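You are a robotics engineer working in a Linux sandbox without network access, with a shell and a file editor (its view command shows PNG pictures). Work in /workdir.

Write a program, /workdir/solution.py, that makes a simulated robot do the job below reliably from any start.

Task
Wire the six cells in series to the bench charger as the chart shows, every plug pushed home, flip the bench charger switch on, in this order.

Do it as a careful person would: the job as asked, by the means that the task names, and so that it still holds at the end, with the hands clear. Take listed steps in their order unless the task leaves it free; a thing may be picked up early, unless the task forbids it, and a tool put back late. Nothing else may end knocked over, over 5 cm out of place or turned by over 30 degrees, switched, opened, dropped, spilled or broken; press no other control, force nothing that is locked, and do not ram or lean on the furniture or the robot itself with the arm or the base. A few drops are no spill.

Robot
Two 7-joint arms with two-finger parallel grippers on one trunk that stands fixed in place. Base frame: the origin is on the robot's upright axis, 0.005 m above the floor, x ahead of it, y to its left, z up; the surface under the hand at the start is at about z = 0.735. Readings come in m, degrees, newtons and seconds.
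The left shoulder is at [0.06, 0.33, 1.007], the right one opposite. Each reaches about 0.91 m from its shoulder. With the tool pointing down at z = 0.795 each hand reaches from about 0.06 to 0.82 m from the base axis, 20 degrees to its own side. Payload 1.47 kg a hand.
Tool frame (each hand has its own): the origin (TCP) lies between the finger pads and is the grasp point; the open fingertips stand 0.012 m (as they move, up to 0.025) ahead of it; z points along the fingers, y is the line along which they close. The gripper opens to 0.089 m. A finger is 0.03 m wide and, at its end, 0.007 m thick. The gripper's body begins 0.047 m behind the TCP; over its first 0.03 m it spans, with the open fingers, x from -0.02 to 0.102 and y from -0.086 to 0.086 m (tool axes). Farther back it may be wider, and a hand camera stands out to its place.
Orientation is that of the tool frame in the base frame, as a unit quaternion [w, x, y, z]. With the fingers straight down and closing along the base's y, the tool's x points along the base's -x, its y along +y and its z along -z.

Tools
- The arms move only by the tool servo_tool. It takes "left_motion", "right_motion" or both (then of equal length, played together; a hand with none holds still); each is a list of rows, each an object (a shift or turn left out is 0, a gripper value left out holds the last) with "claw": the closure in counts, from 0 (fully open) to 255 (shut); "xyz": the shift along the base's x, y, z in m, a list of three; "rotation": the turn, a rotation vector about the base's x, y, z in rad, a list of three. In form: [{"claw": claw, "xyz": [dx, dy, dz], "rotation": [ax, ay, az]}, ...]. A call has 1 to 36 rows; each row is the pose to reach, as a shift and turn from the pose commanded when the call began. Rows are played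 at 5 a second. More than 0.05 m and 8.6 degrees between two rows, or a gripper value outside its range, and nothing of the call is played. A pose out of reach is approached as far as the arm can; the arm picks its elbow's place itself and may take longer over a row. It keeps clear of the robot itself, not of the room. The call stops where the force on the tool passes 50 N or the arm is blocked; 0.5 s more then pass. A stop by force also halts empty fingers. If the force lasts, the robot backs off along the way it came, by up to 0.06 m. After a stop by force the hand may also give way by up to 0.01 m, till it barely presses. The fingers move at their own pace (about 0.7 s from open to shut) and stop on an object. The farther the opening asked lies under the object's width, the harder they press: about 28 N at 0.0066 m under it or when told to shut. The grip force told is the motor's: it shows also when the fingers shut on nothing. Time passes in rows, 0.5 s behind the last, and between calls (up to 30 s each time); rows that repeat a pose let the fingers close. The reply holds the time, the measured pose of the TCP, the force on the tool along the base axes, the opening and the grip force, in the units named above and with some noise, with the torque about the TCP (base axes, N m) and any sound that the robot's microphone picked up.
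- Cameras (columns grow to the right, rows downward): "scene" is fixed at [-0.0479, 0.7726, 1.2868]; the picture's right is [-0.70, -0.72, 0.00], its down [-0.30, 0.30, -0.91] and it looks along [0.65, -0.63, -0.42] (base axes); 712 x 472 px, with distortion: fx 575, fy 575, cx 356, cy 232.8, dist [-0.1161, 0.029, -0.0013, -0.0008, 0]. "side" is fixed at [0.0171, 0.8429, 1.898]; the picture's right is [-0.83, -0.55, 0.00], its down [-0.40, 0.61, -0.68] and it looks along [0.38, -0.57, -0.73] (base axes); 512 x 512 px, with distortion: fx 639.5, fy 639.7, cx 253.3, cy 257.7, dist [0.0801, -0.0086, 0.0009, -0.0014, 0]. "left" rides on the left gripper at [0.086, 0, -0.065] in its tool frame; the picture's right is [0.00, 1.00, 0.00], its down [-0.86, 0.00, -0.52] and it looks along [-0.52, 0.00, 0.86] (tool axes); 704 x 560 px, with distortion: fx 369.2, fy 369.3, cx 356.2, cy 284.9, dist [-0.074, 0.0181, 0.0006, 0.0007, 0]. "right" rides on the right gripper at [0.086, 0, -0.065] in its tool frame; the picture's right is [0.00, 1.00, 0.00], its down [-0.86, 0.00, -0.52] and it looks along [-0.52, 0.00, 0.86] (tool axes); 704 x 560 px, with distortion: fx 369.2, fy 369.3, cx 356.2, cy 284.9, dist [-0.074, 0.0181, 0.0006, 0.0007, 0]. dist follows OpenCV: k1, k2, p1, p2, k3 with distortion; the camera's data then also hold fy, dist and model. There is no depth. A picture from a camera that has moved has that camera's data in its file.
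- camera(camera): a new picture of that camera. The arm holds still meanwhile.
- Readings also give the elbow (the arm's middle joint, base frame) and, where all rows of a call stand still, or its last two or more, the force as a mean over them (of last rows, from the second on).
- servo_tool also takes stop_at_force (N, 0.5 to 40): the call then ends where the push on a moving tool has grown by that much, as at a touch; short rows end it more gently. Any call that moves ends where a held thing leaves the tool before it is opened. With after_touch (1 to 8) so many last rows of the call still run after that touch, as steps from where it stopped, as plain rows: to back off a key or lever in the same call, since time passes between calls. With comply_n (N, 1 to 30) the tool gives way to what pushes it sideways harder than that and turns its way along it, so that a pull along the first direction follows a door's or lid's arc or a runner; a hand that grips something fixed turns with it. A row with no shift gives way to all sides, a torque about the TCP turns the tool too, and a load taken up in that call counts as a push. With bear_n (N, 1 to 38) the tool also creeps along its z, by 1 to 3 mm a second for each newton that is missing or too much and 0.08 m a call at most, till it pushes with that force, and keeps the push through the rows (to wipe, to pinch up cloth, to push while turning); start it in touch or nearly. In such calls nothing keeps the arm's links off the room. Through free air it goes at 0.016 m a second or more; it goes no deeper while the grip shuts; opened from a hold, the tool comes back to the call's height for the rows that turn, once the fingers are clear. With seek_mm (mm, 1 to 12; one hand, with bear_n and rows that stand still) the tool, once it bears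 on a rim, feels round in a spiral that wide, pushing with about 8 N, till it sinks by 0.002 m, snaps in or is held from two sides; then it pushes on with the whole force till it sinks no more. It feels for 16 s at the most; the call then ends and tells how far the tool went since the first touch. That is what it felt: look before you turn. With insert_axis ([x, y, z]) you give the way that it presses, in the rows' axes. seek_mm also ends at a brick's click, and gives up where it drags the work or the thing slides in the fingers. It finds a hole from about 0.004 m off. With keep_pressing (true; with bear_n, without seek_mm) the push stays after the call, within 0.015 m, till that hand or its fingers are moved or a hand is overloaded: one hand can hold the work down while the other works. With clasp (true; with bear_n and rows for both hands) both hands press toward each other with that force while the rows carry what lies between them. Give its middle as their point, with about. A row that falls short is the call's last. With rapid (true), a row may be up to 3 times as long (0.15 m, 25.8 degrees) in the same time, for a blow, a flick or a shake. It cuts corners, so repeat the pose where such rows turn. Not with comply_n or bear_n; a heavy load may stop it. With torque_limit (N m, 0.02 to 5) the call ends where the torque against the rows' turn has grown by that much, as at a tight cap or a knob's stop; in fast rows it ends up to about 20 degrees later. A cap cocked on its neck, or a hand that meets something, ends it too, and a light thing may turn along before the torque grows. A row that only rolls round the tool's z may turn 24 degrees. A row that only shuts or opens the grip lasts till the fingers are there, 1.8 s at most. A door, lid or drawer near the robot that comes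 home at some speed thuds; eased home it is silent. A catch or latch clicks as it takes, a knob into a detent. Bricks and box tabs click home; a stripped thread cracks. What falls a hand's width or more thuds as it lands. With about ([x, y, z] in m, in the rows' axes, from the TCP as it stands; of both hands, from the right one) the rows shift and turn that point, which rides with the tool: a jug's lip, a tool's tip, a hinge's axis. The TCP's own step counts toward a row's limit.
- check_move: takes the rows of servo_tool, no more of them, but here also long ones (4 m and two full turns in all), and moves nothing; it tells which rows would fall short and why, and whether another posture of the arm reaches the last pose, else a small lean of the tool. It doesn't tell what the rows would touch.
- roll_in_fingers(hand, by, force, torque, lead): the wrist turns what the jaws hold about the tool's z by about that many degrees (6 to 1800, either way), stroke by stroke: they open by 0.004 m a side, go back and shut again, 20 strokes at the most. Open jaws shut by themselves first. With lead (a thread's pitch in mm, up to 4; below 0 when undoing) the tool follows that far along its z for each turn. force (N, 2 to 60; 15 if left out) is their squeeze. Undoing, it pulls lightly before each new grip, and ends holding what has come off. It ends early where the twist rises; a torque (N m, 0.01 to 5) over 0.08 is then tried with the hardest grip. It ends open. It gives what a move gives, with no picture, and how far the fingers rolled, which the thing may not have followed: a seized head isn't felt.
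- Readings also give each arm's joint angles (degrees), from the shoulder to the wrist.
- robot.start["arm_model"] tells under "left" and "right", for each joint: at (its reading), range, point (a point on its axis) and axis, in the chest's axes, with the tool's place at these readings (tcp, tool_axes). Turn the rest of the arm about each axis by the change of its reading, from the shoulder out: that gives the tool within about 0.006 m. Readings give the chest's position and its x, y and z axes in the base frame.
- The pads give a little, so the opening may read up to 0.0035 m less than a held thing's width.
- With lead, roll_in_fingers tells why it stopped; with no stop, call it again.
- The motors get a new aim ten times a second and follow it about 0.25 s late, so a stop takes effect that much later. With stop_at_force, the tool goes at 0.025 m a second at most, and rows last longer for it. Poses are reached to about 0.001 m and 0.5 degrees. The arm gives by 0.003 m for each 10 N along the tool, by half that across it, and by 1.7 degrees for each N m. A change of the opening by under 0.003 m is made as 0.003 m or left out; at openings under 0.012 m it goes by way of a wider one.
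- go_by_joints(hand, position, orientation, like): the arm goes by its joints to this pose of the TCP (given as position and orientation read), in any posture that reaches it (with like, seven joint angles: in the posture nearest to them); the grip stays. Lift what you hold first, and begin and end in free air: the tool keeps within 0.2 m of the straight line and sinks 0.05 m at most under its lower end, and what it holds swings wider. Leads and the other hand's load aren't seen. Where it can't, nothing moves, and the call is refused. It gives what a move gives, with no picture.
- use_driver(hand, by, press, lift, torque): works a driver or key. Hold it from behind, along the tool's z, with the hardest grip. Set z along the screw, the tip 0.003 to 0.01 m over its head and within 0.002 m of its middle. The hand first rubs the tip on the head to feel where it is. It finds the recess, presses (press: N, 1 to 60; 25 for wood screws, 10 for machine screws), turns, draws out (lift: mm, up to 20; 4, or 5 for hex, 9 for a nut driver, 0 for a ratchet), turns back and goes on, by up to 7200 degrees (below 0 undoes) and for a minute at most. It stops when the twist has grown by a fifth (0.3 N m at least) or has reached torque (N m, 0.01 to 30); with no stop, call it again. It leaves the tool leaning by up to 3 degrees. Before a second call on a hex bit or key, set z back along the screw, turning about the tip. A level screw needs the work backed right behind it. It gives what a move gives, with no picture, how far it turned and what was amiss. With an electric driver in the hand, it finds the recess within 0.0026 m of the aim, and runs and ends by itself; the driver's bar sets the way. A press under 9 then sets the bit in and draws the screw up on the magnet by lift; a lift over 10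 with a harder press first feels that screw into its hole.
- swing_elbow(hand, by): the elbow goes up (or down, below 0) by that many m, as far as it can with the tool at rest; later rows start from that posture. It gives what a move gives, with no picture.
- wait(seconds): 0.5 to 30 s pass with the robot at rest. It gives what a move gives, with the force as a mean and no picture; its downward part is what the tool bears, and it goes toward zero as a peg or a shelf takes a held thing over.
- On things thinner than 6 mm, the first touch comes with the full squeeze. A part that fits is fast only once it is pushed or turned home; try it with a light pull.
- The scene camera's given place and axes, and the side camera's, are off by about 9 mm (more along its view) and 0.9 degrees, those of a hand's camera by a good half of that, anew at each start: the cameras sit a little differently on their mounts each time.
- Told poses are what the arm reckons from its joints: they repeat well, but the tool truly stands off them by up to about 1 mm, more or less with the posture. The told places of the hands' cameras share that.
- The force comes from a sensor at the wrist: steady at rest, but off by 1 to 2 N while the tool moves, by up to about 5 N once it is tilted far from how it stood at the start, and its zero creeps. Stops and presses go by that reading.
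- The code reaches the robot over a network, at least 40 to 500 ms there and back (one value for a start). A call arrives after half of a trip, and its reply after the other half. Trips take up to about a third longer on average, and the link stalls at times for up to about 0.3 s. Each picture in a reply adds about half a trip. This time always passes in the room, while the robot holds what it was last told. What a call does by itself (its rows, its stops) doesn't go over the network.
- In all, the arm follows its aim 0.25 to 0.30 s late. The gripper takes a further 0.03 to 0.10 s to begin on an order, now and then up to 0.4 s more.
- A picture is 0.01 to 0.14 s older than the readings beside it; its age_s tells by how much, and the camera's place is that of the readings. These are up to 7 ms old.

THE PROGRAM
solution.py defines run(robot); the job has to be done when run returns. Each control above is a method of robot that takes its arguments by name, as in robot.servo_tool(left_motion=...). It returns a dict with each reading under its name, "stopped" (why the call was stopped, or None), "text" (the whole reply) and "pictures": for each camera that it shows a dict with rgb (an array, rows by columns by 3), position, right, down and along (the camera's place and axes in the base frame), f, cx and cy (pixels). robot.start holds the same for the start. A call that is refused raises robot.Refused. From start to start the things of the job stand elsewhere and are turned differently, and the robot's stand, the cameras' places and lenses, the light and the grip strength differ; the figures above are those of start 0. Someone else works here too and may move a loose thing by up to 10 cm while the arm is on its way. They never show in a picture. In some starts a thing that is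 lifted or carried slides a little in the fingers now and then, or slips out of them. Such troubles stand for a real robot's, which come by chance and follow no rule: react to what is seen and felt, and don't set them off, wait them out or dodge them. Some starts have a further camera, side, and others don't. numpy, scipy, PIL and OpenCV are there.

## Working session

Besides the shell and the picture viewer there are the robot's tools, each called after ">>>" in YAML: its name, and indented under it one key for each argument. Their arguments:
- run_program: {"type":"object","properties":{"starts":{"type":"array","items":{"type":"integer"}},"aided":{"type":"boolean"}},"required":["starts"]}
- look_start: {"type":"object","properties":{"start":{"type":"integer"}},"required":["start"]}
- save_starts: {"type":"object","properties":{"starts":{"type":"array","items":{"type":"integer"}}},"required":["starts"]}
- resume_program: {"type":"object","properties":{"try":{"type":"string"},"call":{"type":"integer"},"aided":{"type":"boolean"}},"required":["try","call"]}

Start 0 reads:
t: 0.0
left_position: [0.3324, 0.2067, 1.171]
left_orientation: [-0.001, 0.001, 1.0, -0.001]
left_force: [0.0, 0.0, 0.0]
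left_torque: [0.0, 0.0, 0.0]
left_opening: 0.0888
left_finger_force: 0.1
left_joint angles: [54.0, -32.8, -18.3, 110.8, -9.9, 100.5, -143.5]
left_elbow: [0.0051, 0.434, 1.28]
right_position: [0.3844, -0.0742, 1.1851]
right_orientation: [0.002, -0.001, 1.0, 0.0]
right_force: [0.0, 0.0, 0.0]
right_torque: [0.0, 0.0, 0.0]
right_opening: 0.0888
right_finger_force: 0.0
right_joint angles: [35.7, -8.4, 2.3, 89.9, 0.2, 98.3, -142.1]
right_elbow: [0.066, -0.3232, 1.3052]
chest position: [-0.0002, -0.0001, 1.0069]
chest axes: [[1.0, 0.0, 0.0], [0.0, 1.0, 0.0], [0.0, 0.0, 1.0]]
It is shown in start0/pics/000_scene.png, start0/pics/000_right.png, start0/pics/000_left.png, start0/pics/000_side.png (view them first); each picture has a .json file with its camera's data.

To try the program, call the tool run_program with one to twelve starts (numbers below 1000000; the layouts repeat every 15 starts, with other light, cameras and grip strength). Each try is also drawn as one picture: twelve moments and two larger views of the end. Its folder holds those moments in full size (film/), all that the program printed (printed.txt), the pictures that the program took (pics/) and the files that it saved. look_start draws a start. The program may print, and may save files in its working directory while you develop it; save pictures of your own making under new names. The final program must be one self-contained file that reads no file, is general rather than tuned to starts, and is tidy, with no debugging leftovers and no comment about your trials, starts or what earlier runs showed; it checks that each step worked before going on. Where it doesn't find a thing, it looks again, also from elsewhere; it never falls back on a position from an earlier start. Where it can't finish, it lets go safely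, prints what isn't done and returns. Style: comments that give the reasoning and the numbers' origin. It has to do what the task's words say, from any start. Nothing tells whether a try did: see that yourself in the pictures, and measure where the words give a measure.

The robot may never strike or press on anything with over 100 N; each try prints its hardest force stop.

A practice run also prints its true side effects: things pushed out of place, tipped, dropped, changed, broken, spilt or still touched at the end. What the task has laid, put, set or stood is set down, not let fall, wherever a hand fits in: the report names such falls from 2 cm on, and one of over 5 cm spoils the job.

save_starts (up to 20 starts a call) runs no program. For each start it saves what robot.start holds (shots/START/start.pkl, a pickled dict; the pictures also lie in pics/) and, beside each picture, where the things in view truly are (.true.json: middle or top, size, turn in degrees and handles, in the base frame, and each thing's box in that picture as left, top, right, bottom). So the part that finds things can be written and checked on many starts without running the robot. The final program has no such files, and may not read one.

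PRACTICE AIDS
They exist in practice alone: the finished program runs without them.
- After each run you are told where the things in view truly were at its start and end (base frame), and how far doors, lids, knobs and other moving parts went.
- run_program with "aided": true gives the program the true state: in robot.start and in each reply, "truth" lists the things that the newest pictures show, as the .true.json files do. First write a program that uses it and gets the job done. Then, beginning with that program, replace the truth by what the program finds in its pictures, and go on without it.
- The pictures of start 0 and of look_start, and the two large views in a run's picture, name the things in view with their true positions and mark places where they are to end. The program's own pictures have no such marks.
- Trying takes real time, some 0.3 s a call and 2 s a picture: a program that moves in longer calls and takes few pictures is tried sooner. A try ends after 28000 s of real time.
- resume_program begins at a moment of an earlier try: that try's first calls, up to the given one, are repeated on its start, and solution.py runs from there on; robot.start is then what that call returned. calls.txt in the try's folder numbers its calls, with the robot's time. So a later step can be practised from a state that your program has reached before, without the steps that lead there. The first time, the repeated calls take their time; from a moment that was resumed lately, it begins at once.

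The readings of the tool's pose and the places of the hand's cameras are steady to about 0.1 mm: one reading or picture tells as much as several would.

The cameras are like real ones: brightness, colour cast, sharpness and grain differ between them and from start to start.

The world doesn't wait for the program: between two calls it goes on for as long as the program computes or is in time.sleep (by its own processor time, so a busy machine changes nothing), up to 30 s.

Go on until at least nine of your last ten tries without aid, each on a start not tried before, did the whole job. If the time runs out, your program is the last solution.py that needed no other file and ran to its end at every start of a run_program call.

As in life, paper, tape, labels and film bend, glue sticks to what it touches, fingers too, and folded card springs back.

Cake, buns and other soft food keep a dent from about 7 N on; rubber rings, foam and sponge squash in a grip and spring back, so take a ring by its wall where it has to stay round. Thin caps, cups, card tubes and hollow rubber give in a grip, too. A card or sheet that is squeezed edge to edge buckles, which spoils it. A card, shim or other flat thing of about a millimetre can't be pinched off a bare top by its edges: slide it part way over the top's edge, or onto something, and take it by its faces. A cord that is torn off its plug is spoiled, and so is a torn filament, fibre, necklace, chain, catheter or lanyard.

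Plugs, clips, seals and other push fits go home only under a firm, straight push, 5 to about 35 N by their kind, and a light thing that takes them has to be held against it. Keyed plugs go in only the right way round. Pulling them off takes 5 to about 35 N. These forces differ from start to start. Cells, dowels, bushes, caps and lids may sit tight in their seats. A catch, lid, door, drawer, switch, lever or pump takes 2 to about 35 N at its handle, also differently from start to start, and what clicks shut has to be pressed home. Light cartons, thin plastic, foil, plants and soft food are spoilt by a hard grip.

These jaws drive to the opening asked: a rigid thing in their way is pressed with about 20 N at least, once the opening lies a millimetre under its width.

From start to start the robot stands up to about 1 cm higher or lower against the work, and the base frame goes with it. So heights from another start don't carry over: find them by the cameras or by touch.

```bash
cd /workdir; ls -laR . | head -50; cat start0/pics/*.json; nproc; free -g
```

```text
.:
total 16
drwxr-xr-x  4 agent agent 4096 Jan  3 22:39 .
drwxr-xr-x 22 root  root  4096 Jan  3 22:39 ..
drwxr-xr-x  2 agent agent 4096 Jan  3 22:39 pics
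drwxr-xr-x  3 agent agent 4096 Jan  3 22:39 start0

./pics:
total 8
drwxr-xr-x 2 agent agent 4096 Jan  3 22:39 .
drwxr-xr-x 4 agent agent 4096 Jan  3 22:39 ..

./start0:
total 12
drwxr-xr-x 3 agent agent 4096 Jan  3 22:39 .
drwxr-xr-x 4 agent agent 4096 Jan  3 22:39 ..
drwxr-xr-x 2 agent agent 4096 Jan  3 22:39 pics

./start0/pics:
total 1768
drwxr-xr-x 2 agent agent   4096 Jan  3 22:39 .
drwxr-xr-x 3 agent agent   4096 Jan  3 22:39 ..
-rw-r--r-- 1 agent agent    270 Jan  1  1970 000_left.json
-rw-r--r-- 1 agent agent 489858 Jan  1  1970 000_left.png
-rw-r--r-- 1 agent agent    274 Jan  1  1970 000_right.json
-rw-r--r-- 1 agent agent 493774 Jan  1  1970 000_right.png
-rw-r--r-- 1 agent agent    279 Jan  1  1970 000_scene.json
-rw-r--r-- 1 agent agent 422419 Jan  1  1970 000_scene.png
-rw-r--r-- 1 agent agent    277 Jan  1  1970 000_side.json
-rw-r--r-- 1 agent agent 369137 Jan  1  1970 000_side.png
{"position": [0.2459, 0.2082, 1.2364], "right": [0.0023, 1.0, -0.004], "down": [0.8572, 0.0001, 0.515], "along": [0.515, -0.0046, -0.8572], "f": 369.2, "cx": 356.2, "cy": 284.9, "fy": 369.3, "dist": [-0.074, 0.0181, 0.0006, 0.0007, 0], "model": "radial", "age_s": 0.114}{"position": [0.2972, -0.074, 1.2494], "right": [-0.0018, 1.0, -0.0021], "down": [0.8549, 0.0026, 0.5188], "along": [0.5188, -0.0009, -0.8549], "f": 369.2, "cx": 356.2, "cy": 284.9, "fy": 369.3, "dist": [-0.074, 0.0181, 0.0006, 0.0007, 0], "model": "radial", "age_s": 0.133}{"position": [-0.0479, 0.7726, 1.2868], "right": [-0.6962, -0.7178, 0.0], "down": [-0.3045, 0.2953, -0.9056], "along": [0.6501, -0.6305, -0.4242], "f": 575.0, "cx": 356.0, "cy": 232.8, "fy": 575.0, "dist": [-0.1161, 0.029, -0.0013, -0.0008, 0], "model": "radial", "age_s": 0.135}{"position": [0.0171, 0.8429, 1.898], "right": [-0.8344, -0.5511,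 0.0], "down": [-0.4032, 0.6104, -0.6818], "along": [0.3758, -0.5689, -0.7315], "f": 639.5, "cx": 253.3, "cy": 257.7, "fy": 639.7, "dist": [0.0801, -0.0086, 0.0009, -0.0014, 0], "model": "radial", "age_s": 0.116}2
               total        used        free      shared  buff/cache   available
Mem:               3           0           3           0           0           3
Swap:              0           0           0
```

View /workdir/start0/pics/000_scene.png

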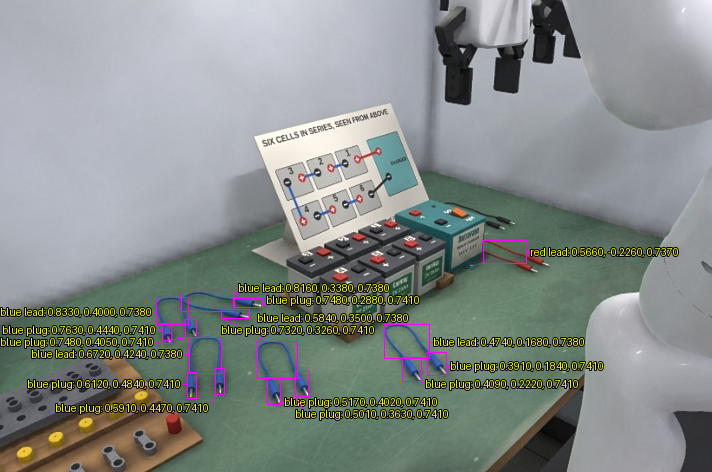

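View /workdir/start0/pics/000_right.png

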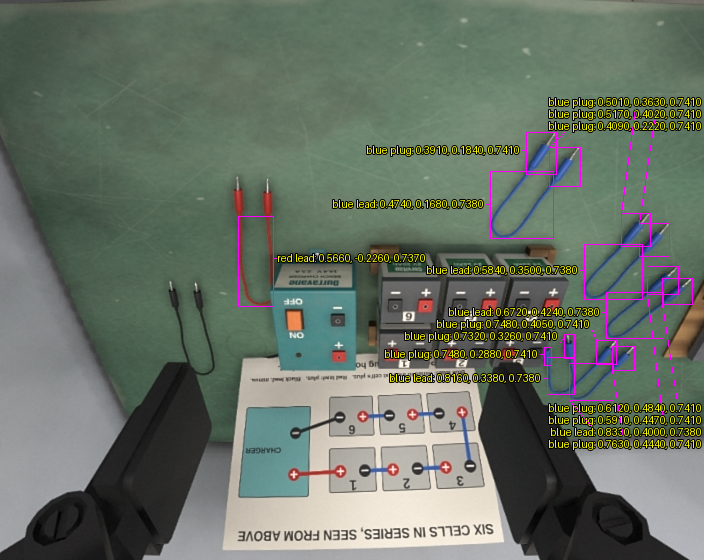

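View /workdir/start0/pics/000_left.png

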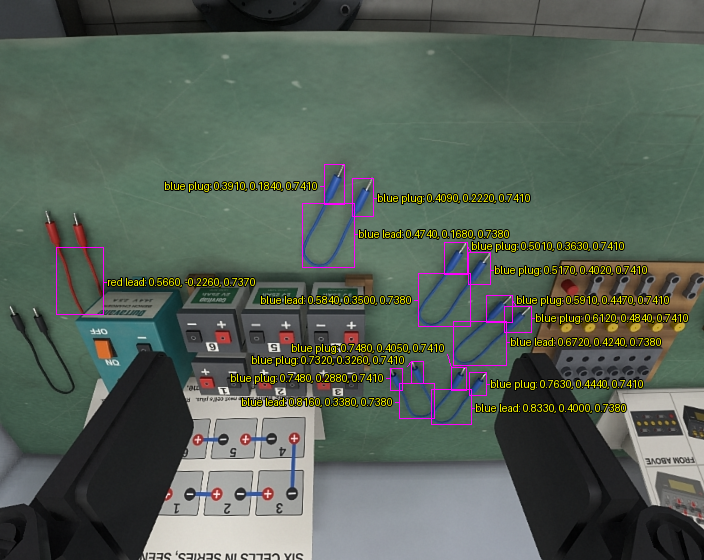

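View /workdir/start0/pics/000_side.png

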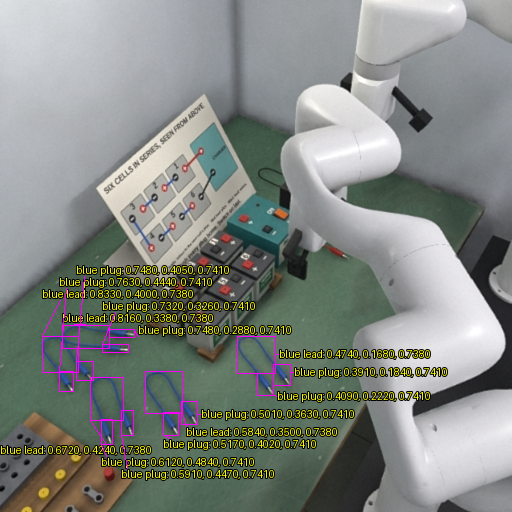

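>>> save_starts:
  starts: [0,1,2,3,4,5,6,7,8,9,10,11,12,13,14]

```text
shots/0: start.pkl, pics/000_scene.true.json, pics/000_right.true.json, pics/000_left.true.json, pics/000_side.true.json
shots/1: start.pkl, pics/000_scene.true.json, pics/000_right.true.json, pics/000_left.true.json, pics/000_side.true.json
shots/2: start.pkl, pics/000_scene.true.json, pics/000_right.true.json, pics/000_left.true.json, pics/000_side.true.json
shots/3: start.pkl, pics/000_scene.true.json, pics/000_right.true.json, pics/000_left.true.json, pics/000_side.true.json
shots/4: start.pkl, pics/000_scene.true.json, pics/000_right.true.json, pics/000_left.true.json, pics/000_side.true.json
shots/5: start.pkl, pics/000_scene.true.json, pics/000_right.true.json, pics/000_left.true.json, pics/000_side.true.json
shots/6: start.pkl, pics/000_scene.true.json, pics/000_right.true.json, pics/000_left.true.json, pics/000_side.true.json
shots/7: start.pkl, pics/000_scene.true.json, pics/000_right.true.json, pics/000_left.true.json, pics/000_side.true.json
shots/8: start.pkl, pics/000_scene.true.json, pics/000_right.true.json, pics/000_left.true.json, pics/000_side.true.json
shots/9: start.pkl, pics/000_scene.true.json, pics/000_right.true.json, pics/000_left.true.json, pics/000_side.true.json
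shots/10: start.pkl, pics/000_scene.true.json, pics/000_right.true.json, pics/000_left.true.json, pics/000_side.true.json
shots/11: start.pkl, pics/000_scene.true.json, pics/000_right.true.json, pics/000_left.true.json, pics/000_side.true.json
shots/12: start.pkl, pics/000_scene.true.json, pics/000_right.true.json, pics/000_left.true.json, pics/000_side.true.json
shots/13: start.pkl, pics/000_scene.true.json, pics/000_right.true.json, pics/000_left.true.json, pics/000_side.true.json
shots/14: start.pkl, pics/000_scene.true.json, pics/000_right.true.json, pics/000_left.true.json, pics/000_side.true.json
```

```bash
cd /workdir; ls shots/0/pics; python3 -c "
import pickle,json
s=pickle.load(open('shots/0/start.pkl','rb'))
for k,v in s.items():
    if k!='pictures': print(k,':',v)
for k,v in s['pictures'].items(): print(k,{a:(b if a!='rgb' else b.shape) for a,b in v.items()})
"; cat shots/0/pics/000_right.true.json; python3 -V; python3 -c "import cv2,scipy,numpy;print(cv2.__version__,scipy.__version__,numpy.__version__)"; pip list 2>/dev/null
```

```text
000_left.json
000_left.png
000_left.true.json
000_right.json
000_right.png
000_right.true.json
000_scene.json
000_scene.png
000_scene.true.json
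000_side.json
000_side.png
000_side.true.json
stopped : None
text : t: 0.0
left_position: [0.3324, 0.2067, 1.171]
left_orientation: [-0.001, 0.001, 1.0, -0.001]
left_force: [0.0, 0.0, 0.0]
left_torque: [0.0, 0.0, 0.0]
left_opening: 0.0888
left_finger_force: 0.1
left_joint angles: [54.0, -32.8, -18.3, 110.8, -9.9, 100.5, -143.5]
left_elbow: [0.0051, 0.434, 1.28]
right_position: [0.3844, -0.0742, 1.1851]
right_orientation: [0.002, -0.001, 1.0, 0.0]
right_force: [0.0, 0.0, 0.0]
right_torque: [0.0, 0.0, 0.0]
right_opening: 0.0888
right_finger_force: 0.0
right_joint angles: [35.7, -8.4, 2.3, 89.9, 0.2, 98.3, -142.1]
right_elbow: [0.066, -0.3232, 1.3052]
chest position: [-0.0002, -0.0001, 1.0069]
chest axes: [[1.0, 0.0, 0.0], [0.0, 1.0, 0.0], [0.0, 0.0, 1.0]]
t : 0.0
left_position : [0.3324, 0.2067, 1.171]
left_orientation : [-0.001, 0.001, 1.0, -0.001]
left_force : [0.0, 0.0, 0.0]
left_torque : [0.0, 0.0, 0.0]
left_opening : 0.0888
left_finger_force : 0.1
left_joint angles : [54.0, -32.8, -18.3, 110.8, -9.9, 100.5, -143.5]
left_elbow : [0.0051, 0.434, 1.28]
right_position : [0.3844, -0.0742, 1.1851]
right_orientation : [0.002, -0.001, 1.0, 0.0]
right_force : [0.0, 0.0, 0.0]
right_torque : [0.0, 0.0, 0.0]
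right_opening : 0.0888
right_finger_force : 0.0
right_joint angles : [35.7, -8.4, 2.3, 89.9, 0.2, 98.3, -142.1]
right_elbow : [0.066, -0.3232, 1.3052]
chest position : [-0.0002, -0.0001, 1.0069]
chest axes : [[1.0, 0.0, 0.0], [0.0, 1.0, 0.0], [0.0, 0.0, 1.0]]
arm_model : {'left': {'at': [54.01, -32.85, -18.33, 110.8, -9.86, 100.51, -143.48], 'range': [[-175.0, 175.0], [-116.0, 118.0], [-175.0, 175.0], [-3.0, 181.0], [-175.0, 175.0], [-95.0, 178.0], [-175.0, 175.0]], 'point': [[0.06, 0.33, 0.0], [0.06, 0.33, 0.0], [-0.0334, 0.4586, 0.2462], [0.0046, 0.4344, 0.2732], [0.2717, 0.2527, 0.4109], [0.2717, 0.2527, 0.4109], [0.3326, 0.2072, 0.3139]], 'axis': [[0.0, 0.0, -1.0], [0.8091, 0.5877, 0.0], [0.3187, -0.4388, -0.8401], [0.6128, 0.7716, -0.1705], [-0.7891, 0.5863, -0.1829], [0.5967, 0.8024, -0.0022], [0.001, 0.002, 1.0]], 'slides': [False, False, False, False, False, False, False], 'tcp': [0.3324, 0.2068, 0.1641], 'tool_axes': [[-1.0, 0.0021, 0.001], [0.0021, 1.0, -0.002], [-0.001, -0.002, -1.0]]}, 'right': {'at': [35.74, -8.4, 2.29, 89.89, 0.19, 98.35, -142.1], 'range': [[-175.0, 175.0], [-116.0, 118.0], [-175.0, 175.0], [-3.0, 181.0], [-175.0, 175.0], [-95.0, 178.0], [-175.0, 175.0]], 'point': [[0.06, -0.33, 0.0], [0.06, -0.33, 0.0], [0.0253, -0.355, 0.2899], [0.0662, -0.323, 0.2975], [0.3236, -0.1209, 0.4248], [0.3236, -0.1209, 0.4248], [0.3838, -0.0741, 0.328]], 'axis': [[0.0, 0.0, 1.0], [-0.5841, 0.8117, 0.0], [-0.1185, -0.0853, 0.9893], [-0.6157, 0.7879, -0.0058], [0.7788, 0.6096, 0.1478], [-0.6161, 0.7877, -0.0025], [0.0037, -0.0003, -1.0]], 'slides': [False, False, False, False, False, False, False], 'tcp': [0.3844, -0.0741, 0.1782], 'tool_axes': [[-1.0, -0.0023, -0.0037], [-0.0023, 1.0, -0.0003], [0.0037, -0.0003, -1.0]]}}
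scene {'position': array([-0.0479,  0.7726,  1.2868]), 'right': array([-0.6962, -0.7178,  0.    ]), 'down': array([-0.3045,  0.2953, -0.9056]), 'along': array([ 0.6501, -0.6305, -0.4242]), 'f': 575.0, 'cx': 356.0, 'cy': 232.8, 'fy': 575.0, 'dist': array([-0.1161,  0.029 , -0.0013, -0.0008,  0.    ]), 'model': 'radial', 'age_s': 0.135, 'rgb': (472, 712, 3)}
right {'position': array([ 0.2972, -0.074 ,  1.2494]), 'right': array([-0.0018,  1.    , -0.0021]), 'down': array([0.8549, 0.0026, 0.5188]), 'along': array([ 0.5188, -0.0009, -0.8549]), 'f': 369.2, 'cx': 356.2, 'cy': 284.9, 'fy': 369.3, 'dist': array([-0.074 ,  0.0181,  0.0006,  0.0007,  0.    ]), 'model': 'radial', 'age_s': 0.133, 'rgb': (560, 704, 3)}
left {'position': array([0.2459, 0.2082, 1.2364]), 'right': array([ 0.0023,  1.    , -0.004 ]), 'down': array([8.572e-01, 1.000e-04, 5.150e-01]), 'along': array([ 0.515 , -0.0046, -0.8572]), 'f': 369.2, 'cx': 356.2, 'cy': 284.9, 'fy': 369.3, 'dist': array([-0.074 ,  0.0181,  0.0006,  0.0007,  0.    ]), 'model': 'radial', 'age_s': 0.114, 'rgb': (560, 704, 3)}
side {'position': array([0.0171, 0.8429, 1.898 ]), 'right': array([-0.8344, -0.5511,  0.    ]), 'down': array([-0.4032,  0.6104, -0.6818]), 'along': array([ 0.3758, -0.5689, -0.7315]), 'f': 639.5, 'cx': 253.3, 'cy': 257.7, 'fy': 639.7, 'dist': array([ 0.0801, -0.0086,  0.0009, -0.0014,  0.    ]), 'model': 'radial', 'age_s': 0.116, 'rgb': (512, 512, 3)}
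{"time_s": 0.0, "things": [{"name": "blue lead", "centre": [0.474, 0.168, 0.738], "corners": [[0.415, 0.173, 0.741], [0.498, 0.136, 0.737], [0.517, 0.162, 0.737], [0.433, 0.211, 0.741]], "top_z": 0.741, "box": [490, 171, 553, 238]}, {"name": "blue plug", "centre": [0.409, 0.222, 0.741], "size": [0.012, 0.012, 0.058], "yaw": -115.0, "tilt": 90, "foot_top_z": [0.735, 0.747], "box": [549, 147, 580, 186]}, {"name": "blue plug", "centre": [0.391, 0.184, 0.741], "size": [0.012, 0.012, 0.058], "yaw": -115.0, "tilt": 90, "foot_top_z": [0.735, 0.747], "box": [526, 132, 556, 174]}, {"name": "blue lead", "centre": [0.584, 0.35, 0.738], "corners": [[0.526, 0.352, 0.741], [0.61, 0.319, 0.737], [0.626, 0.349, 0.737], [0.542, 0.391, 0.741]], "top_z": 0.741, "box": [584, 244, 642, 299]}, {"name": "blue plug", "centre": [0.517, 0.402, 0.741], "size": [0.012, 0.012, 0.058], "yaw": -113.0, "tilt": 90, "foot_top_z": [0.735, 0.747], "box": [639, 223, 669, 256]}, {"name": "blue plug", "centre": [0.501, 0.363, 0.741], "size": [0.012, 0.012, 0.058], "yaw": -113.0, "tilt": 90, "foot_top_z": [0.735, 0.747], "box": [621, 213, 650, 246]}, {"name": "blue lead", "centre": [0.672, 0.424, 0.738], "corners": [[0.614, 0.434, 0.741], [0.693, 0.389, 0.737], [0.713, 0.418, 0.737], [0.636, 0.47, 0.741]], "top_z": 0.741, "box": [606, 292, 663, 338]}, {"name": "blue plug", "centre": [0.612, 0.484, 0.741], "size": [0.012, 0.012, 0.058], "yaw": -120.0, "tilt": 90, "foot_top_z": [0.735, 0.747], "box": [662, 278, 692, 304]}, {"name": "blue plug", "centre": [0.591, 0.447, 0.741], "size": [0.012, 0.012, 0.058], "yaw": -120.0, "tilt": 90, "foot_top_z": [0.735, 0.747], "box": [647, 266, 678, 294]}, {"name": "blue lead", "centre": [0.816, 0.338, 0.738], "corners": [[0.757, 0.336, 0.741], [0.773, 0.298, 0.741], [0.856,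 0.334, 0.737], [0.846, 0.368, 0.737]], "top_z": 0.741, "box": [547, 357, 574, 394]}, {"name": "blue plug", "centre": [0.732, 0.326, 0.741], "size": [0.012, 0.012, 0.058], "yaw": -67.0, "tilt": 90, "foot_top_z": [0.735, 0.747], "box": [564, 334, 574, 358]}, {"name": "blue plug", "centre": [0.748, 0.288, 0.741], "size": [0.012, 0.012, 0.058], "yaw": -67.0, "tilt": 90, "foot_top_z": [0.735, 0.747], "box": [544, 347, 551, 365]}, {"name": "blue lead", "centre": [0.833, 0.4, 0.738], "corners": [[0.774, 0.398, 0.741], [0.865, 0.373, 0.737], [0.875, 0.402, 0.737], [0.788, 0.435, 0.741]], "top_z": 0.741, "box": [569, 363, 613, 400]}, {"name": "blue plug", "centre": [0.763, 0.444, 0.741], "size": [0.012, 0.012, 0.058], "yaw": -109.0, "tilt": 90, "foot_top_z": [0.735, 0.747], "box": [612, 346, 634, 370]}, {"name": "blue plug", "centre": [0.748, 0.405, 0.741], "size": [0.012, 0.012, 0.058], "yaw": -105.0, "tilt": 90, "foot_top_z": [0.735, 0.747], "box": [596, 340, 616, 364]}, {"name": "red lead", "centre": [0.566, -0.226, 0.737], "corners": [[0.482, -0.24, 0.741], [0.636, -0.244, 0.737], [0.634, -0.212, 0.737], [0.486, -0.198, 0.741]], "top_z": 0.741, "box": [238, 216, 273, 306]}]}Python 3.13.15
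4.12.0 1.16.1 2.3.5
```

```bash
cd /workdir; mkdir -p v; cat > common.py <<'E'
import pickle, json, numpy as np, cv2
def load(s): return pickle.load(open(f'/workdir/shots/{s}/start.pkl','rb'))
def sheet(ims, cols, name, scale=1):
    h=max(i.shape[0] for i in ims); w=max(i.shape[1] for i in ims)
    rows=(len(ims)+cols-1)//cols
    o=np.zeros((rows*h,cols*w,3),np.uint8)
    for k,i in enumerate(ims):
        o[k//cols*h:k//cols*h+i.shape[0],k%cols*w:k%cols*w+i.shape[1]]=i
    if scale!=1: o=cv2.resize(o,None,fx=scale,fy=scale,interpolation=cv2.INTER_AREA if scale<1 else cv2.INTER_CUBIC)
    cv2.imwrite('/workdir/v/'+name,o[...,::-1])
E
python3 -c "
from common import *
S=[load(i) for i in range(15)]
for i,s in enumerate(S): print(i,s['left_position'],s['right_position'],s['chest position'],{k:(v['rgb'].shape,v['f'],list(v['position'])) for k,v in s['pictures'].items() if k in ('scene','right')})
sheet([s['pictures']['scene']['rgb'] for s in S[:6]],3,'a.png',0.9)
sheet([s['pictures']['scene']['rgb'] for s in S[6:]],3,'b.png',0.9)
import glob
names={}
for f in glob.glob('shots/*/pics/*.true.json'):
    for t in json.load(open(f))['things']:
        names.setdefault(t['name'],t)
for n in names.values(): print(n)
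"
```

```text
0 [0.3324, 0.2067, 1.171] [0.3844, -0.0742, 1.1851] [-0.0002, -0.0001, 1.0069] {'scene': ((472, 712, 3), 575.0, [np.float64(-0.0479), np.float64(0.7726), np.float64(1.2868)]), 'right': ((560, 704, 3), 369.2, [np.float64(0.2972), np.float64(-0.074), np.float64(1.2494)])}
1 [0.364, 0.1435, 1.1555] [0.3555, -0.1648, 1.1851] [-0.0002, -0.0001, 1.007] {'scene': ((472, 712, 3), 551.3, [np.float64(0.2728), np.float64(-0.1863), np.float64(1.8597)]), 'right': ((560, 704, 3), 369.2, [np.float64(0.2684), np.float64(-0.1643), np.float64(1.2497)])}
2 [0.3406, 0.193, 1.1677] [0.3758, -0.1101, 1.0965] [-0.0, -0.0, 1.007] {'scene': ((472, 712, 3), 517.1, [np.float64(0.6912), np.float64(0.0056), np.float64(1.8862)]), 'right': ((560, 704, 3), 369.2, [np.float64(0.2891), np.float64(-0.1098), np.float64(1.1609)])}
3 [0.3428, 0.6138, 1.117] [0.3741, -0.1161, 1.1848] [-0.0001, 0.0, 1.0069] {'scene': ((472, 712, 3), 567.7, [np.float64(0.1387), np.float64(0.9879), np.float64(1.2282)]), 'right': ((560, 704, 3), 369.2, [np.float64(0.287), np.float64(-0.1159), np.float64(1.2491)])}
4 [0.3484, 0.6085, 1.1132] [0.3673, -0.1362, 1.1151] [0.0002, 0.0001, 1.0068] {'scene': ((472, 712, 3), 573.0, [np.float64(0.3471), np.float64(0.0228), np.float64(1.921)]), 'right': ((560, 704, 3), 369.2, [np.float64(0.2805), np.float64(-0.1356), np.float64(1.1797)])}
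5 [0.3207, 0.2249, 1.1786] [0.3827, -0.0827, 1.1172] [0.0001, -0.0002, 1.007] {'scene': ((472, 712, 3), 524.9, [np.float64(0.778), np.float64(0.1068), np.float64(1.8711)]), 'right': ((560, 704, 3), 369.2, [np.float64(0.296), np.float64(-0.0825), np.float64(1.1819)])}
6 [0.3754, 0.2706, 1.1086] [0.3736, -0.1173, 1.1523] [-0.0, 0.0001, 1.007] {'scene': ((472, 712, 3), 575.0, [np.float64(0.7802), np.float64(1.2605), np.float64(1.4858)]), 'right': ((560, 704, 3), 369.2, [np.float64(0.2865), np.float64(-0.1169), np.float64(1.2168)])}
7 [0.3739, 0.115, 1.1187] [0.3632, -0.1459, 1.1567] [-0.0, -0.0001, 1.0071] {'scene': ((472, 712, 3), 533.5, [np.float64(0.6641), np.float64(0.0112), np.float64(1.9351)]), 'right': ((560, 704, 3), 369.2, [np.float64(0.2759), np.float64(-0.1458), np.float64(1.2212)])}
8 [0.3302, 0.6253, 1.1322] [0.3766, -0.1082, 1.1059] [0.0002, -0.0002, 1.0069] {'scene': ((472, 712, 3), 528.7, [np.float64(-0.0389), np.float64(0.8358), np.float64(1.3762)]), 'right': ((560, 704, 3), 369.2, [np.float64(0.2895), np.float64(-0.1079), np.float64(1.1705)])}
9 [0.3541, 0.1681, 1.1738] [0.3813, -0.0899, 1.0901] [0.0001, -0.0002, 1.007] {'scene': ((472, 712, 3), 575.0, [np.float64(0.3641), np.float64(-0.0135), np.float64(1.9384)]), 'right': ((560, 704, 3), 369.2, [np.float64(0.2944), np.float64(-0.0895), np.float64(1.1547)])}
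10 [0.3605, 0.2905, 1.1839] [0.3828, -0.0831, 1.1093] [-0.0001, 0.0001, 1.0069] {'scene': ((472, 712, 3), 575.0, [np.float64(0.2848), np.float64(-0.0885), np.float64(1.8818)]), 'right': ((560, 704, 3), 369.2, [np.float64(0.2961), np.float64(-0.0828), np.float64(1.1737)])}
11 [0.3639, 0.144, 1.1654] [0.376, -0.1093, 1.1744] [0.0001, 0.0, 1.007] {'scene': ((472, 712, 3), 560.1, [np.float64(0.0757), np.float64(0.705), np.float64(1.5564)]), 'right': ((560, 704, 3), 369.2, [np.float64(0.2894), np.float64(-0.1088), np.float64(1.2391)])}
12 [0.3424, 0.614, 1.1078] [0.3749, -0.1141, 1.1247] [0.0, 0.0001, 1.007] {'scene': ((472, 712, 3), 574.4, [np.float64(0.2624), np.float64(-0.0773), np.float64(1.9514)]), 'right': ((560, 704, 3), 369.2, [np.float64(0.2877), np.float64(-0.1138), np.float64(1.1892)])}
13 [0.3491, 0.1769, 1.1347] [0.4017, -0.2306, 1.1047] [-0.0001, 0.0001, 1.007] {'scene': ((472, 712, 3), 575.0, [np.float64(0.2531), np.float64(0.0663), np.float64(1.8341)]), 'right': ((560, 704, 3), 369.2, [np.float64(0.3148), np.float64(-0.2301), np.float64(1.1693)])}
14 [0.3622, 0.1488, 1.1183] [0.3563, -0.1625, 1.1452] [0.0001, 0.0, 1.007] {'scene': ((472, 712, 3), 575.0, [np.float64(0.7777), np.float64(-0.0032), np.float64(1.9168)]), 'right': ((560, 704, 3), 369.2, [np.float64(0.2694), np.float64(-0.162), np.float64(1.2099)])}
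{'name': 'blue lead', 'centre': [0.569, 0.198, 0.733], 'corners': [[0.506, 0.191, 0.736], [0.608, 0.183, 0.732], [0.612, 0.209, 0.732], [0.525, 0.229, 0.736]], 'top_z': 0.736, 'box': [161, 325, 205, 359]}
{'name': 'blue plug', 'centre': [0.501, 0.241, 0.736], 'size': [0.012, 0.012, 0.058], 'yaw': -117.0, 'tilt': 90, 'foot_top_z': [0.73, 0.742], 'box': [186, 358, 199, 382]}
{'name': 'red lead', 'centre': [0.532, -0.267, 0.733], 'corners': [[0.45, -0.267, 0.736], [0.596, -0.298, 0.732], [0.601, -0.268, 0.732], [0.453, -0.226, 0.736]], 'top_z': 0.736, 'box': [293, 197, 330, 237]}
```

View /workdir/v/a.png

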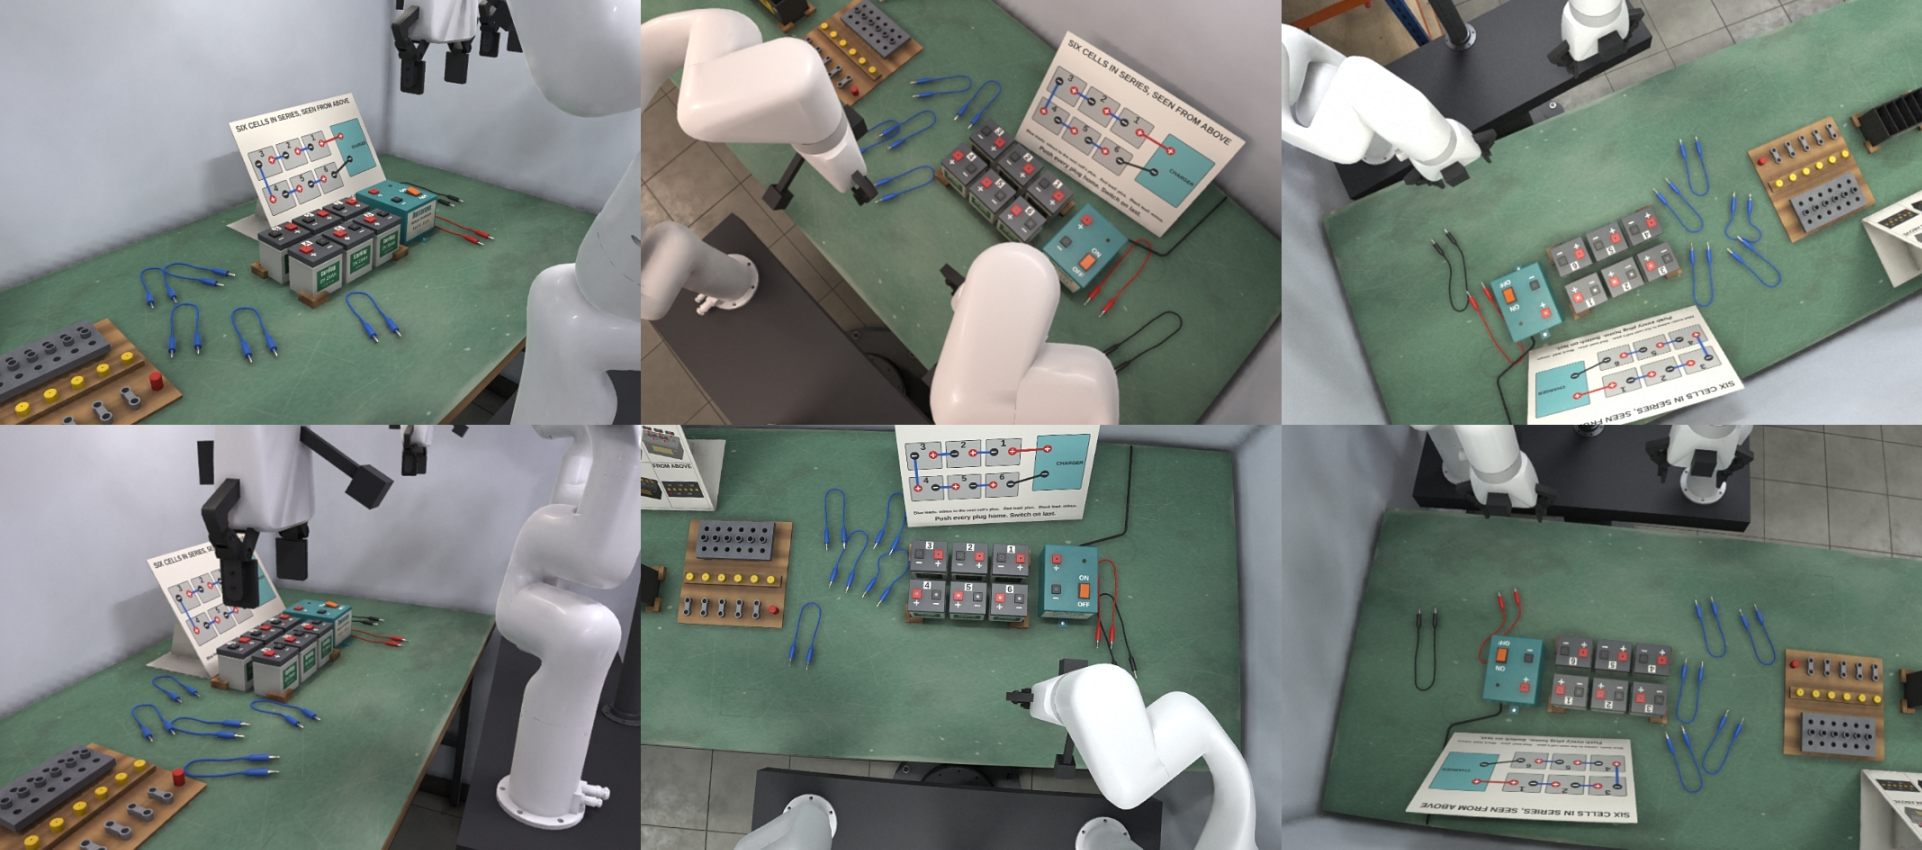

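View /workdir/v/b.png

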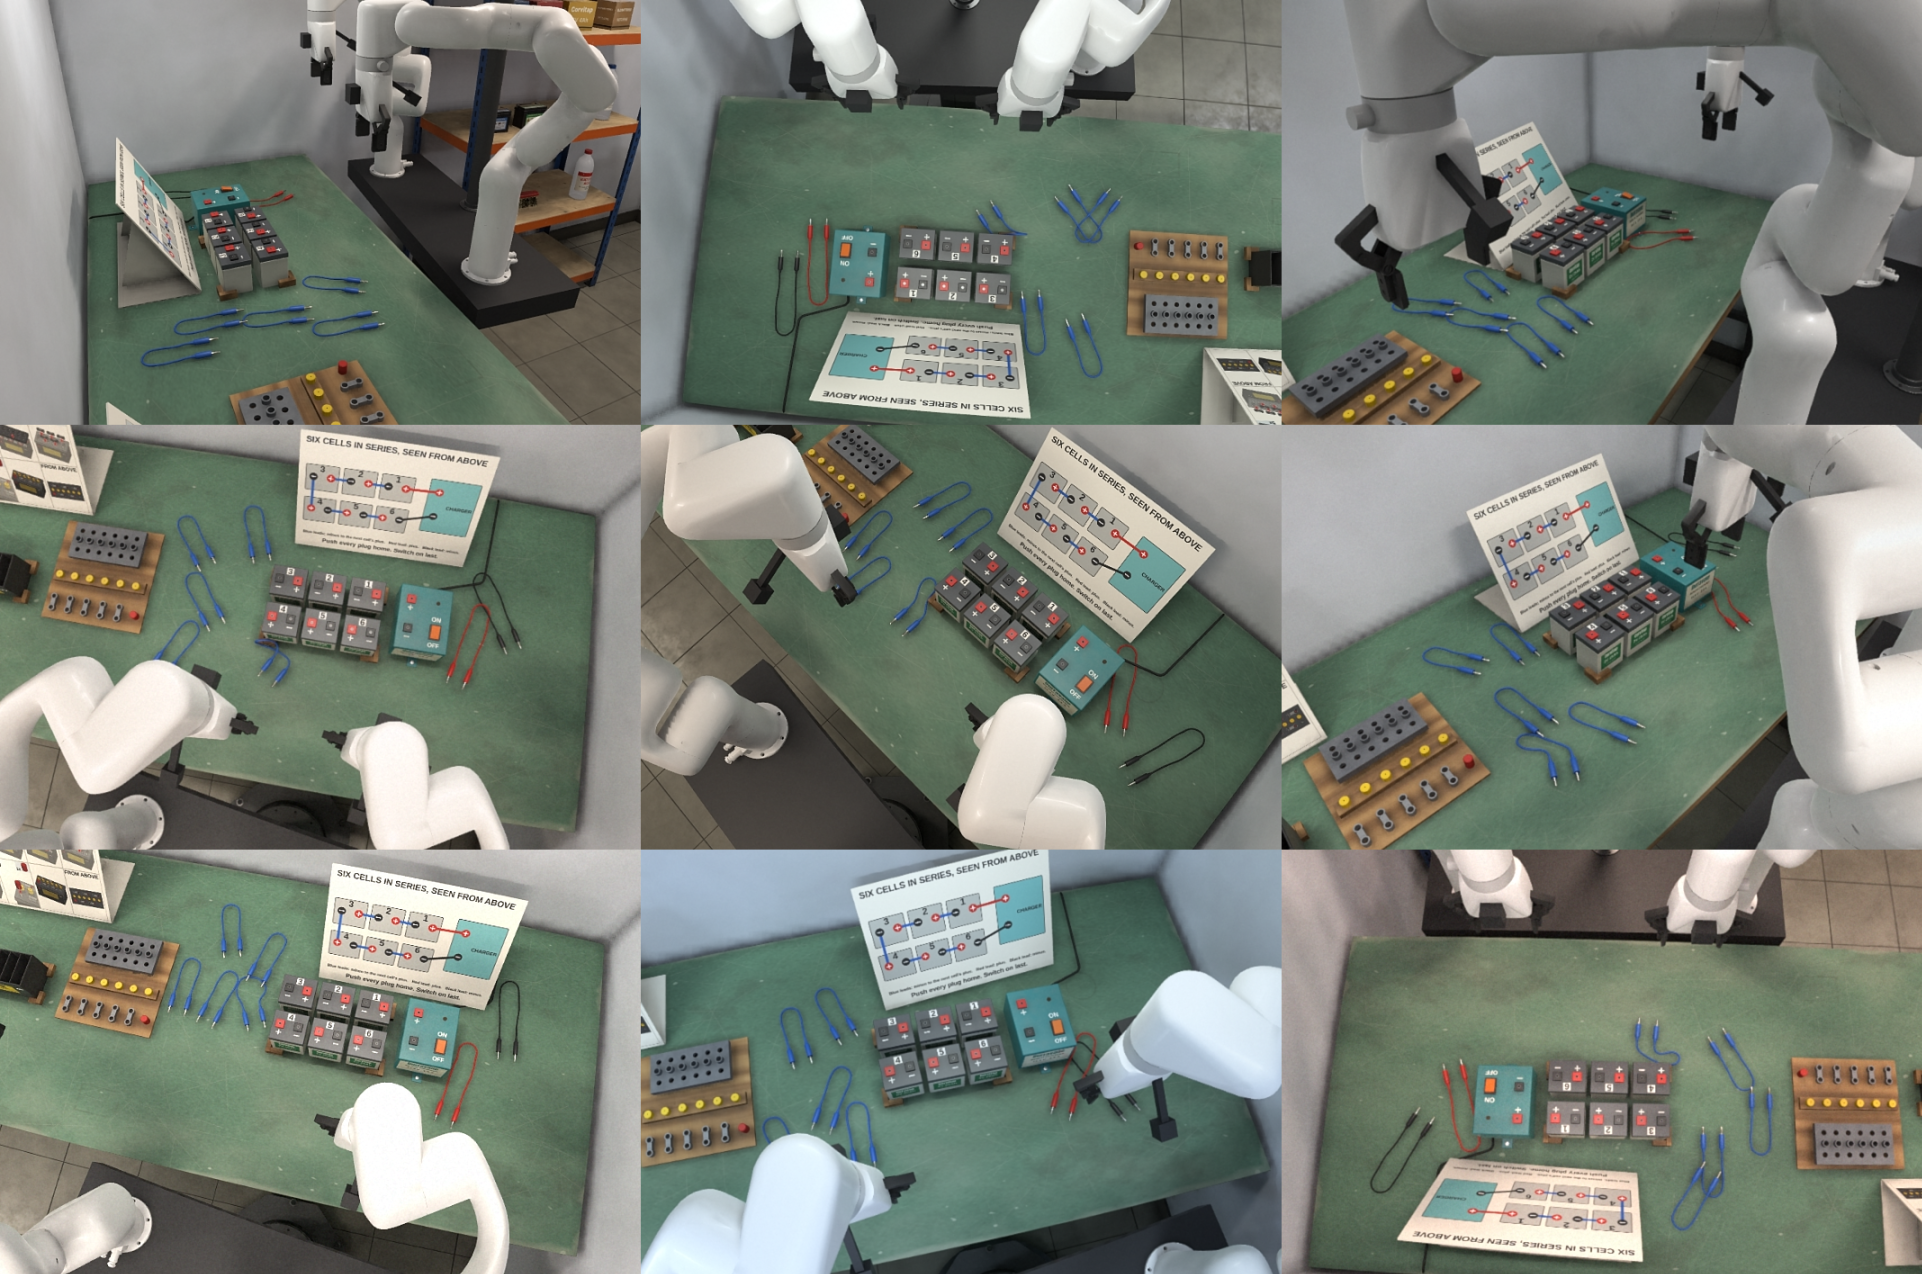

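```bash
cd /workdir; cat > lib0.py <<'E'
import numpy as np, cv2, pickle, time
from scipy.spatial.transform import Rotation as Rot
def quatR(q): return Rot.from_quat([q[1],q[2],q[3],q[0]]).as_matrix()
def Rz(d): return Rot.from_euler('z',d,degrees=True).as_matrix()
def Ry(d): return Rot.from_euler('y',d,degrees=True).as_matrix()
def Rx(d): return Rot.from_euler('x',d,degrees=True).as_matrix()
DOWN=np.diag([-1.,1,-1])
class Bot:
    def __init__(s,robot):
        s.r=robot; s.last=robot.start; s.n=0
    def pose(s,h): return np.array(s.last[h+'_position']),quatR(s.last[h+'_orientation'])
    def move(s,h,p=None,R=None,claw=None,step=0.035,turn=7,hold=0,**kw):
        p0,R0=s.pose(h)
        p=p0 if p is None else np.array(p,float); R=R0 if R is None else R
        rv=Rot.from_matrix(R@R0.T).as_rotvec()
        n=int(max(1,np.ceil(np.linalg.norm(p-p0)/step),np.ceil(np.degrees(np.linalg.norm(rv))/turn)))
        n=min(n,36-hold)
        rows=[]
        for i in list(range(1,n+1))+[n]*hold:
            r={'xyz':list(map(float,(p-p0)*i/n)),'rotation':list(map(float,rv*i/n))}
            if claw is not None: r['claw']=claw
            rows.append(r)
        t=time.time()
        s.last=s.r.servo_tool(**{h+'_motion':rows},**kw)
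        l=s.last
        print(h,'t',l['t'],'to',np.round(p,4),'at',l[h+'_position'],'rerr %.1f'%np.degrees(Rot.from_matrix(R@s.pose(h)[1].T).magnitude()),'F',l[h+'_force'],'op',l[h+'_opening'],l[h+'_finger_force'],l[h+'_joint angles'],l['stopped'],list(l.get('pictures',{})),'%.1fs'%(time.time()-t))
        return l
    def pic(s,c,name=None):
        t=time.time()
        r=s.r.camera(camera=c)
        s.last=r
        s.n+=1
        pickle.dump(r,open('p%03d_%s.pkl'%(s.n,name or c),'wb'))
        print('pic',s.n,c,r['t'],'%.1fs'%(time.time()-t))
        return r
E
cat > e1.py <<'E'
def run(robot):
    b=Bot(robot)
    print(robot.start.get('truth'))
    b.move('left',[0.35,0.35,1.1],Rz(-90)@DOWN)
    print(b.last['text'])
    b.move('right',[0.40,-0.1,1.1],Rz(-90)@DOWN)
    b.move('right',[0.50,-0.02,1.05],Ry(-25)@Rz(-179)@DOWN)
    r=b.pic('right'); print(r['text']); print(r.get('truth'))
    b.move('right',[0.58,0.05,0.95],Ry(-31)@Rz(-180)@DOWN)
    b.pic('right')
    b.move('right',[0.56,-0.12,0.92],Ry(-31)@Rz(-180)@DOWN)
    b.pic('right')
    b.move('right',[0.45,-0.08,0.85],Ry(-70)@Rz(-180)@DOWN,claw=255)
    b.pic('right')
    b.move('right',[0.40,-0.1,0.95],Ry(-70)@Rz(-180)@DOWN,claw=0)
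    b.move('right',[0.38,0.0,0.9],Rz(80)@Ry(-80)@Rz(-180)@DOWN,claw=0)
    R=Rz(-25)@DOWN
    b.move('left',[0.40,0.18,0.85],R,claw=150)
    b.pic('left')
    b.move('left',[0.40,0.18,0.78],R)
    b.pic('left')
    b.move('left',[0.40,0.18,0.74],R,stop_at_force=4)
    p,_=b.pose('left')
    b.move('left',p+[0,0,0.004],R)
    b.pic('right')
    b.move('left',claw=255)
    b.pic('left')
    b.move('left',[0.40,0.18,0.85],R)
    b.pic('right')
    b.move('left',[0.40,0.18,1.1],R)
    for i in range(4):
        r=b.pic('right'); print([t for t in r.get('truth') if t['centre'][2]>0.76])
    b.pic('scene')
    b.pic('left')
E
cat lib0.py e1.py > solution.py
```

```text
(no output)
```

>>> run_program:
  starts: [0]
  aided: true

```text
start 0: the program crashed; ended at 12 s after 4 calls; force stops 0; side effects: none; picture: runs/002_start0/film.png
truly, at the start (base frame, m): blue lead middle [0.474, 0.168, 0.738]; blue plug middle [0.409, 0.222, 0.741], turned -115.0 degrees; blue plug middle [0.391, 0.184, 0.741], turned -115.0 degrees; blue lead middle [0.584, 0.35, 0.738]; blue plug middle [0.517, 0.402, 0.741], turned -113.0 degrees; blue plug middle [0.501, 0.363, 0.741], turned -113.0 degrees; blue lead middle [0.672, 0.424, 0.738]; blue plug middle [0.612, 0.484, 0.741], turned -120.0 degrees; blue plug middle [0.591, 0.447, 0.741], turned -120.0 degrees; blue lead middle [0.816, 0.338, 0.738]; blue plug middle [0.732, 0.326, 0.741], turned -67.0 degrees; blue plug middle [0.748, 0.288, 0.741], turned -67.0 degrees; blue lead middle [0.833, 0.4, 0.738]; blue plug middle [0.763, 0.444, 0.741], turned -109.0 degrees; blue plug middle [0.748, 0.405, 0.741], turned -105.0 degrees; red lead middle [0.566, -0.226, 0.737]
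truly, at the end (base frame, m): blue lead middle [0.474, 0.168, 0.738]; blue plug middle [0.409, 0.222, 0.741], turned -115.0 degrees; blue plug middle [0.391, 0.184, 0.741], turned -115.0 degrees; blue lead middle [0.584, 0.35, 0.738]; blue plug middle [0.517, 0.402, 0.741], turned -113.0 degrees; blue plug middle [0.501, 0.363, 0.741], turned -113.0 degrees; blue lead middle [0.672, 0.424, 0.738]; blue plug middle [0.612, 0.484, 0.741], turned -120.0 degrees; blue plug middle [0.591, 0.447, 0.741], turned -120.0 degrees; blue lead middle [0.816, 0.338, 0.738]; blue plug middle [0.732, 0.326, 0.741], turned -67.0 degrees; blue plug middle [0.748, 0.288, 0.741], turned -67.0 degrees; blue lead middle [0.833, 0.4, 0.738]; blue plug middle [0.763, 0.444, 0.741], turned -109.0 degrees; blue plug middle [0.748, 0.405, 0.741], turned -105.0 degrees; red lead middle [0.566, -0.226, 0.737]
0.4, 0.738], 'corners': [[0.774, 0.398, 0.741], [0.865, 0.373, 0.737], [0.875, 0.402, 0.737], [0.788, 0.435, 0.741]], 'top_z': 0.741}, {'name': 'blue plug', 'centre': [0.763, 0.444, 0.741], 'size': [0.012, 0.012, 0.058], 'yaw': -109.0, 'tilt': 90, 'foot_top_z': [0.735, 0.747]}, {'name': 'blue plug', 'centre': [0.748, 0.405, 0.741], 'size': [0.012, 0.012, 0.058], 'yaw': -105.0, 'tilt': 90, 'foot_top_z': [0.735, 0.747]}, {'name': 'red lead', 'centre': [0.566, -0.226, 0.737], 'corners': [[0.482, -0.24, 0.741], [0.636, -0.244, 0.737], [0.634, -0.212, 0.737], [0.486, -0.198, 0.741]], 'top_z': 0.741}]
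left t 3.5 to [0.35 0.35 1.1 ] at [0.3493, 0.3451, 1.1021] rerr 3.1 F [0.0, -0.4, 0.2] op 0.0888 0.0 [138.6, -98.2, -18.1, 113.4, -51.9, 156.6, -175.3] None [] 3.6s
t: 3.5
left_position: [0.3493, 0.3451, 1.1021]
left_orientation: [0.003, 0.688, 0.726, -0.003]
left_force: [0.0, -0.4, 0.2]
left_torque: [0.07, 0.0, 0.0]
left_opening: 0.0888
left_finger_force: 0.0
left_joint angles: [138.6, -98.2, -18.1, 113.4, -51.9, 156.6, -175.3]
left_elbow: [0.2939, 0.5141, 1.014]
left hand out of reach, approached as far as the arm can: row 13 (row 13: the arm would meet the robot's body; short by 0.005 m and 3.0 degrees)
right_position: [0.3844, -0.0744, 1.1851]
right_orientation: [0.002, -0.001, 1.0, 0.0]
right_force: [0.2, 0.3, 0.1]
right_torque: [-0.06, 0.04, 0.0]
right_opening: 0.0888
right_finger_force: 0.0
right_joint angles: [35.7, -8.4, 2.3, 89.9, 0.2, 98.3, -142.1]
right_elbow: [0.066, -0.3232, 1.3052]
left joints allow a turn about the tool's z of: [0.0, -360.0]
chest position: [-0.0002, -0.0001, 1.0069]
chest axes: [[1.0, -0.0001, 0.0], [0.0001, 1.0, 0.0], [0.0, 0.0, 1.0]]
right t 7.2 to [ 0.4 -0.1  1.1] at [0.4001, -0.0993, 1.0996] rerr 0.3 F [0.2, 0.4, -0.6] op 0.0888 0.0 [26.3, -12.8, 6.7, 108.5, 1.6, 84.3, -57.3] None [] 3.0s
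right t 10.9 to [ 0.5  -0.02  1.05] at [0.4997, -0.0199, 1.0507] rerr 0.1 F [0.7, 0.4, 0.6] op 0.0888 0.1 [18.5, -3.1, 21.7, 113.6, -18.9, 51.5, 48.9] None [] 2.8s
Traceback (most recent call last):
  File "solution.py", line 43, in run
    r=b.pic('right'); print(r['text']); print(r.get('truth'))
  File "solution.py", line 34, in pic
    print('pic',s.n,c,r['t'],'%.1fs'%(time.time()-t))
                      ~^^^^^
KeyError: 't'
```

```bash
cd /workdir; python3 - <<'E'
s=open('lib0.py').read()
s=s.replace("        s.last=r\n","").replace("c,r['t'],","c,list(r),")
open('lib0.py','w').write(s)
s=open('e1.py').read()
s=s.replace("    print(robot.start.get('truth'))\n","").replace("Rz(-90)@DOWN)\n    print(b.last['text'])","Rz(90)@DOWN)").replace("R=Rz(-25)@DOWN","R=Rz(155)@DOWN")
open('e1.py','w').write(s)
E
cat lib0.py e1.py > solution.py
```

```text
(no output)
```

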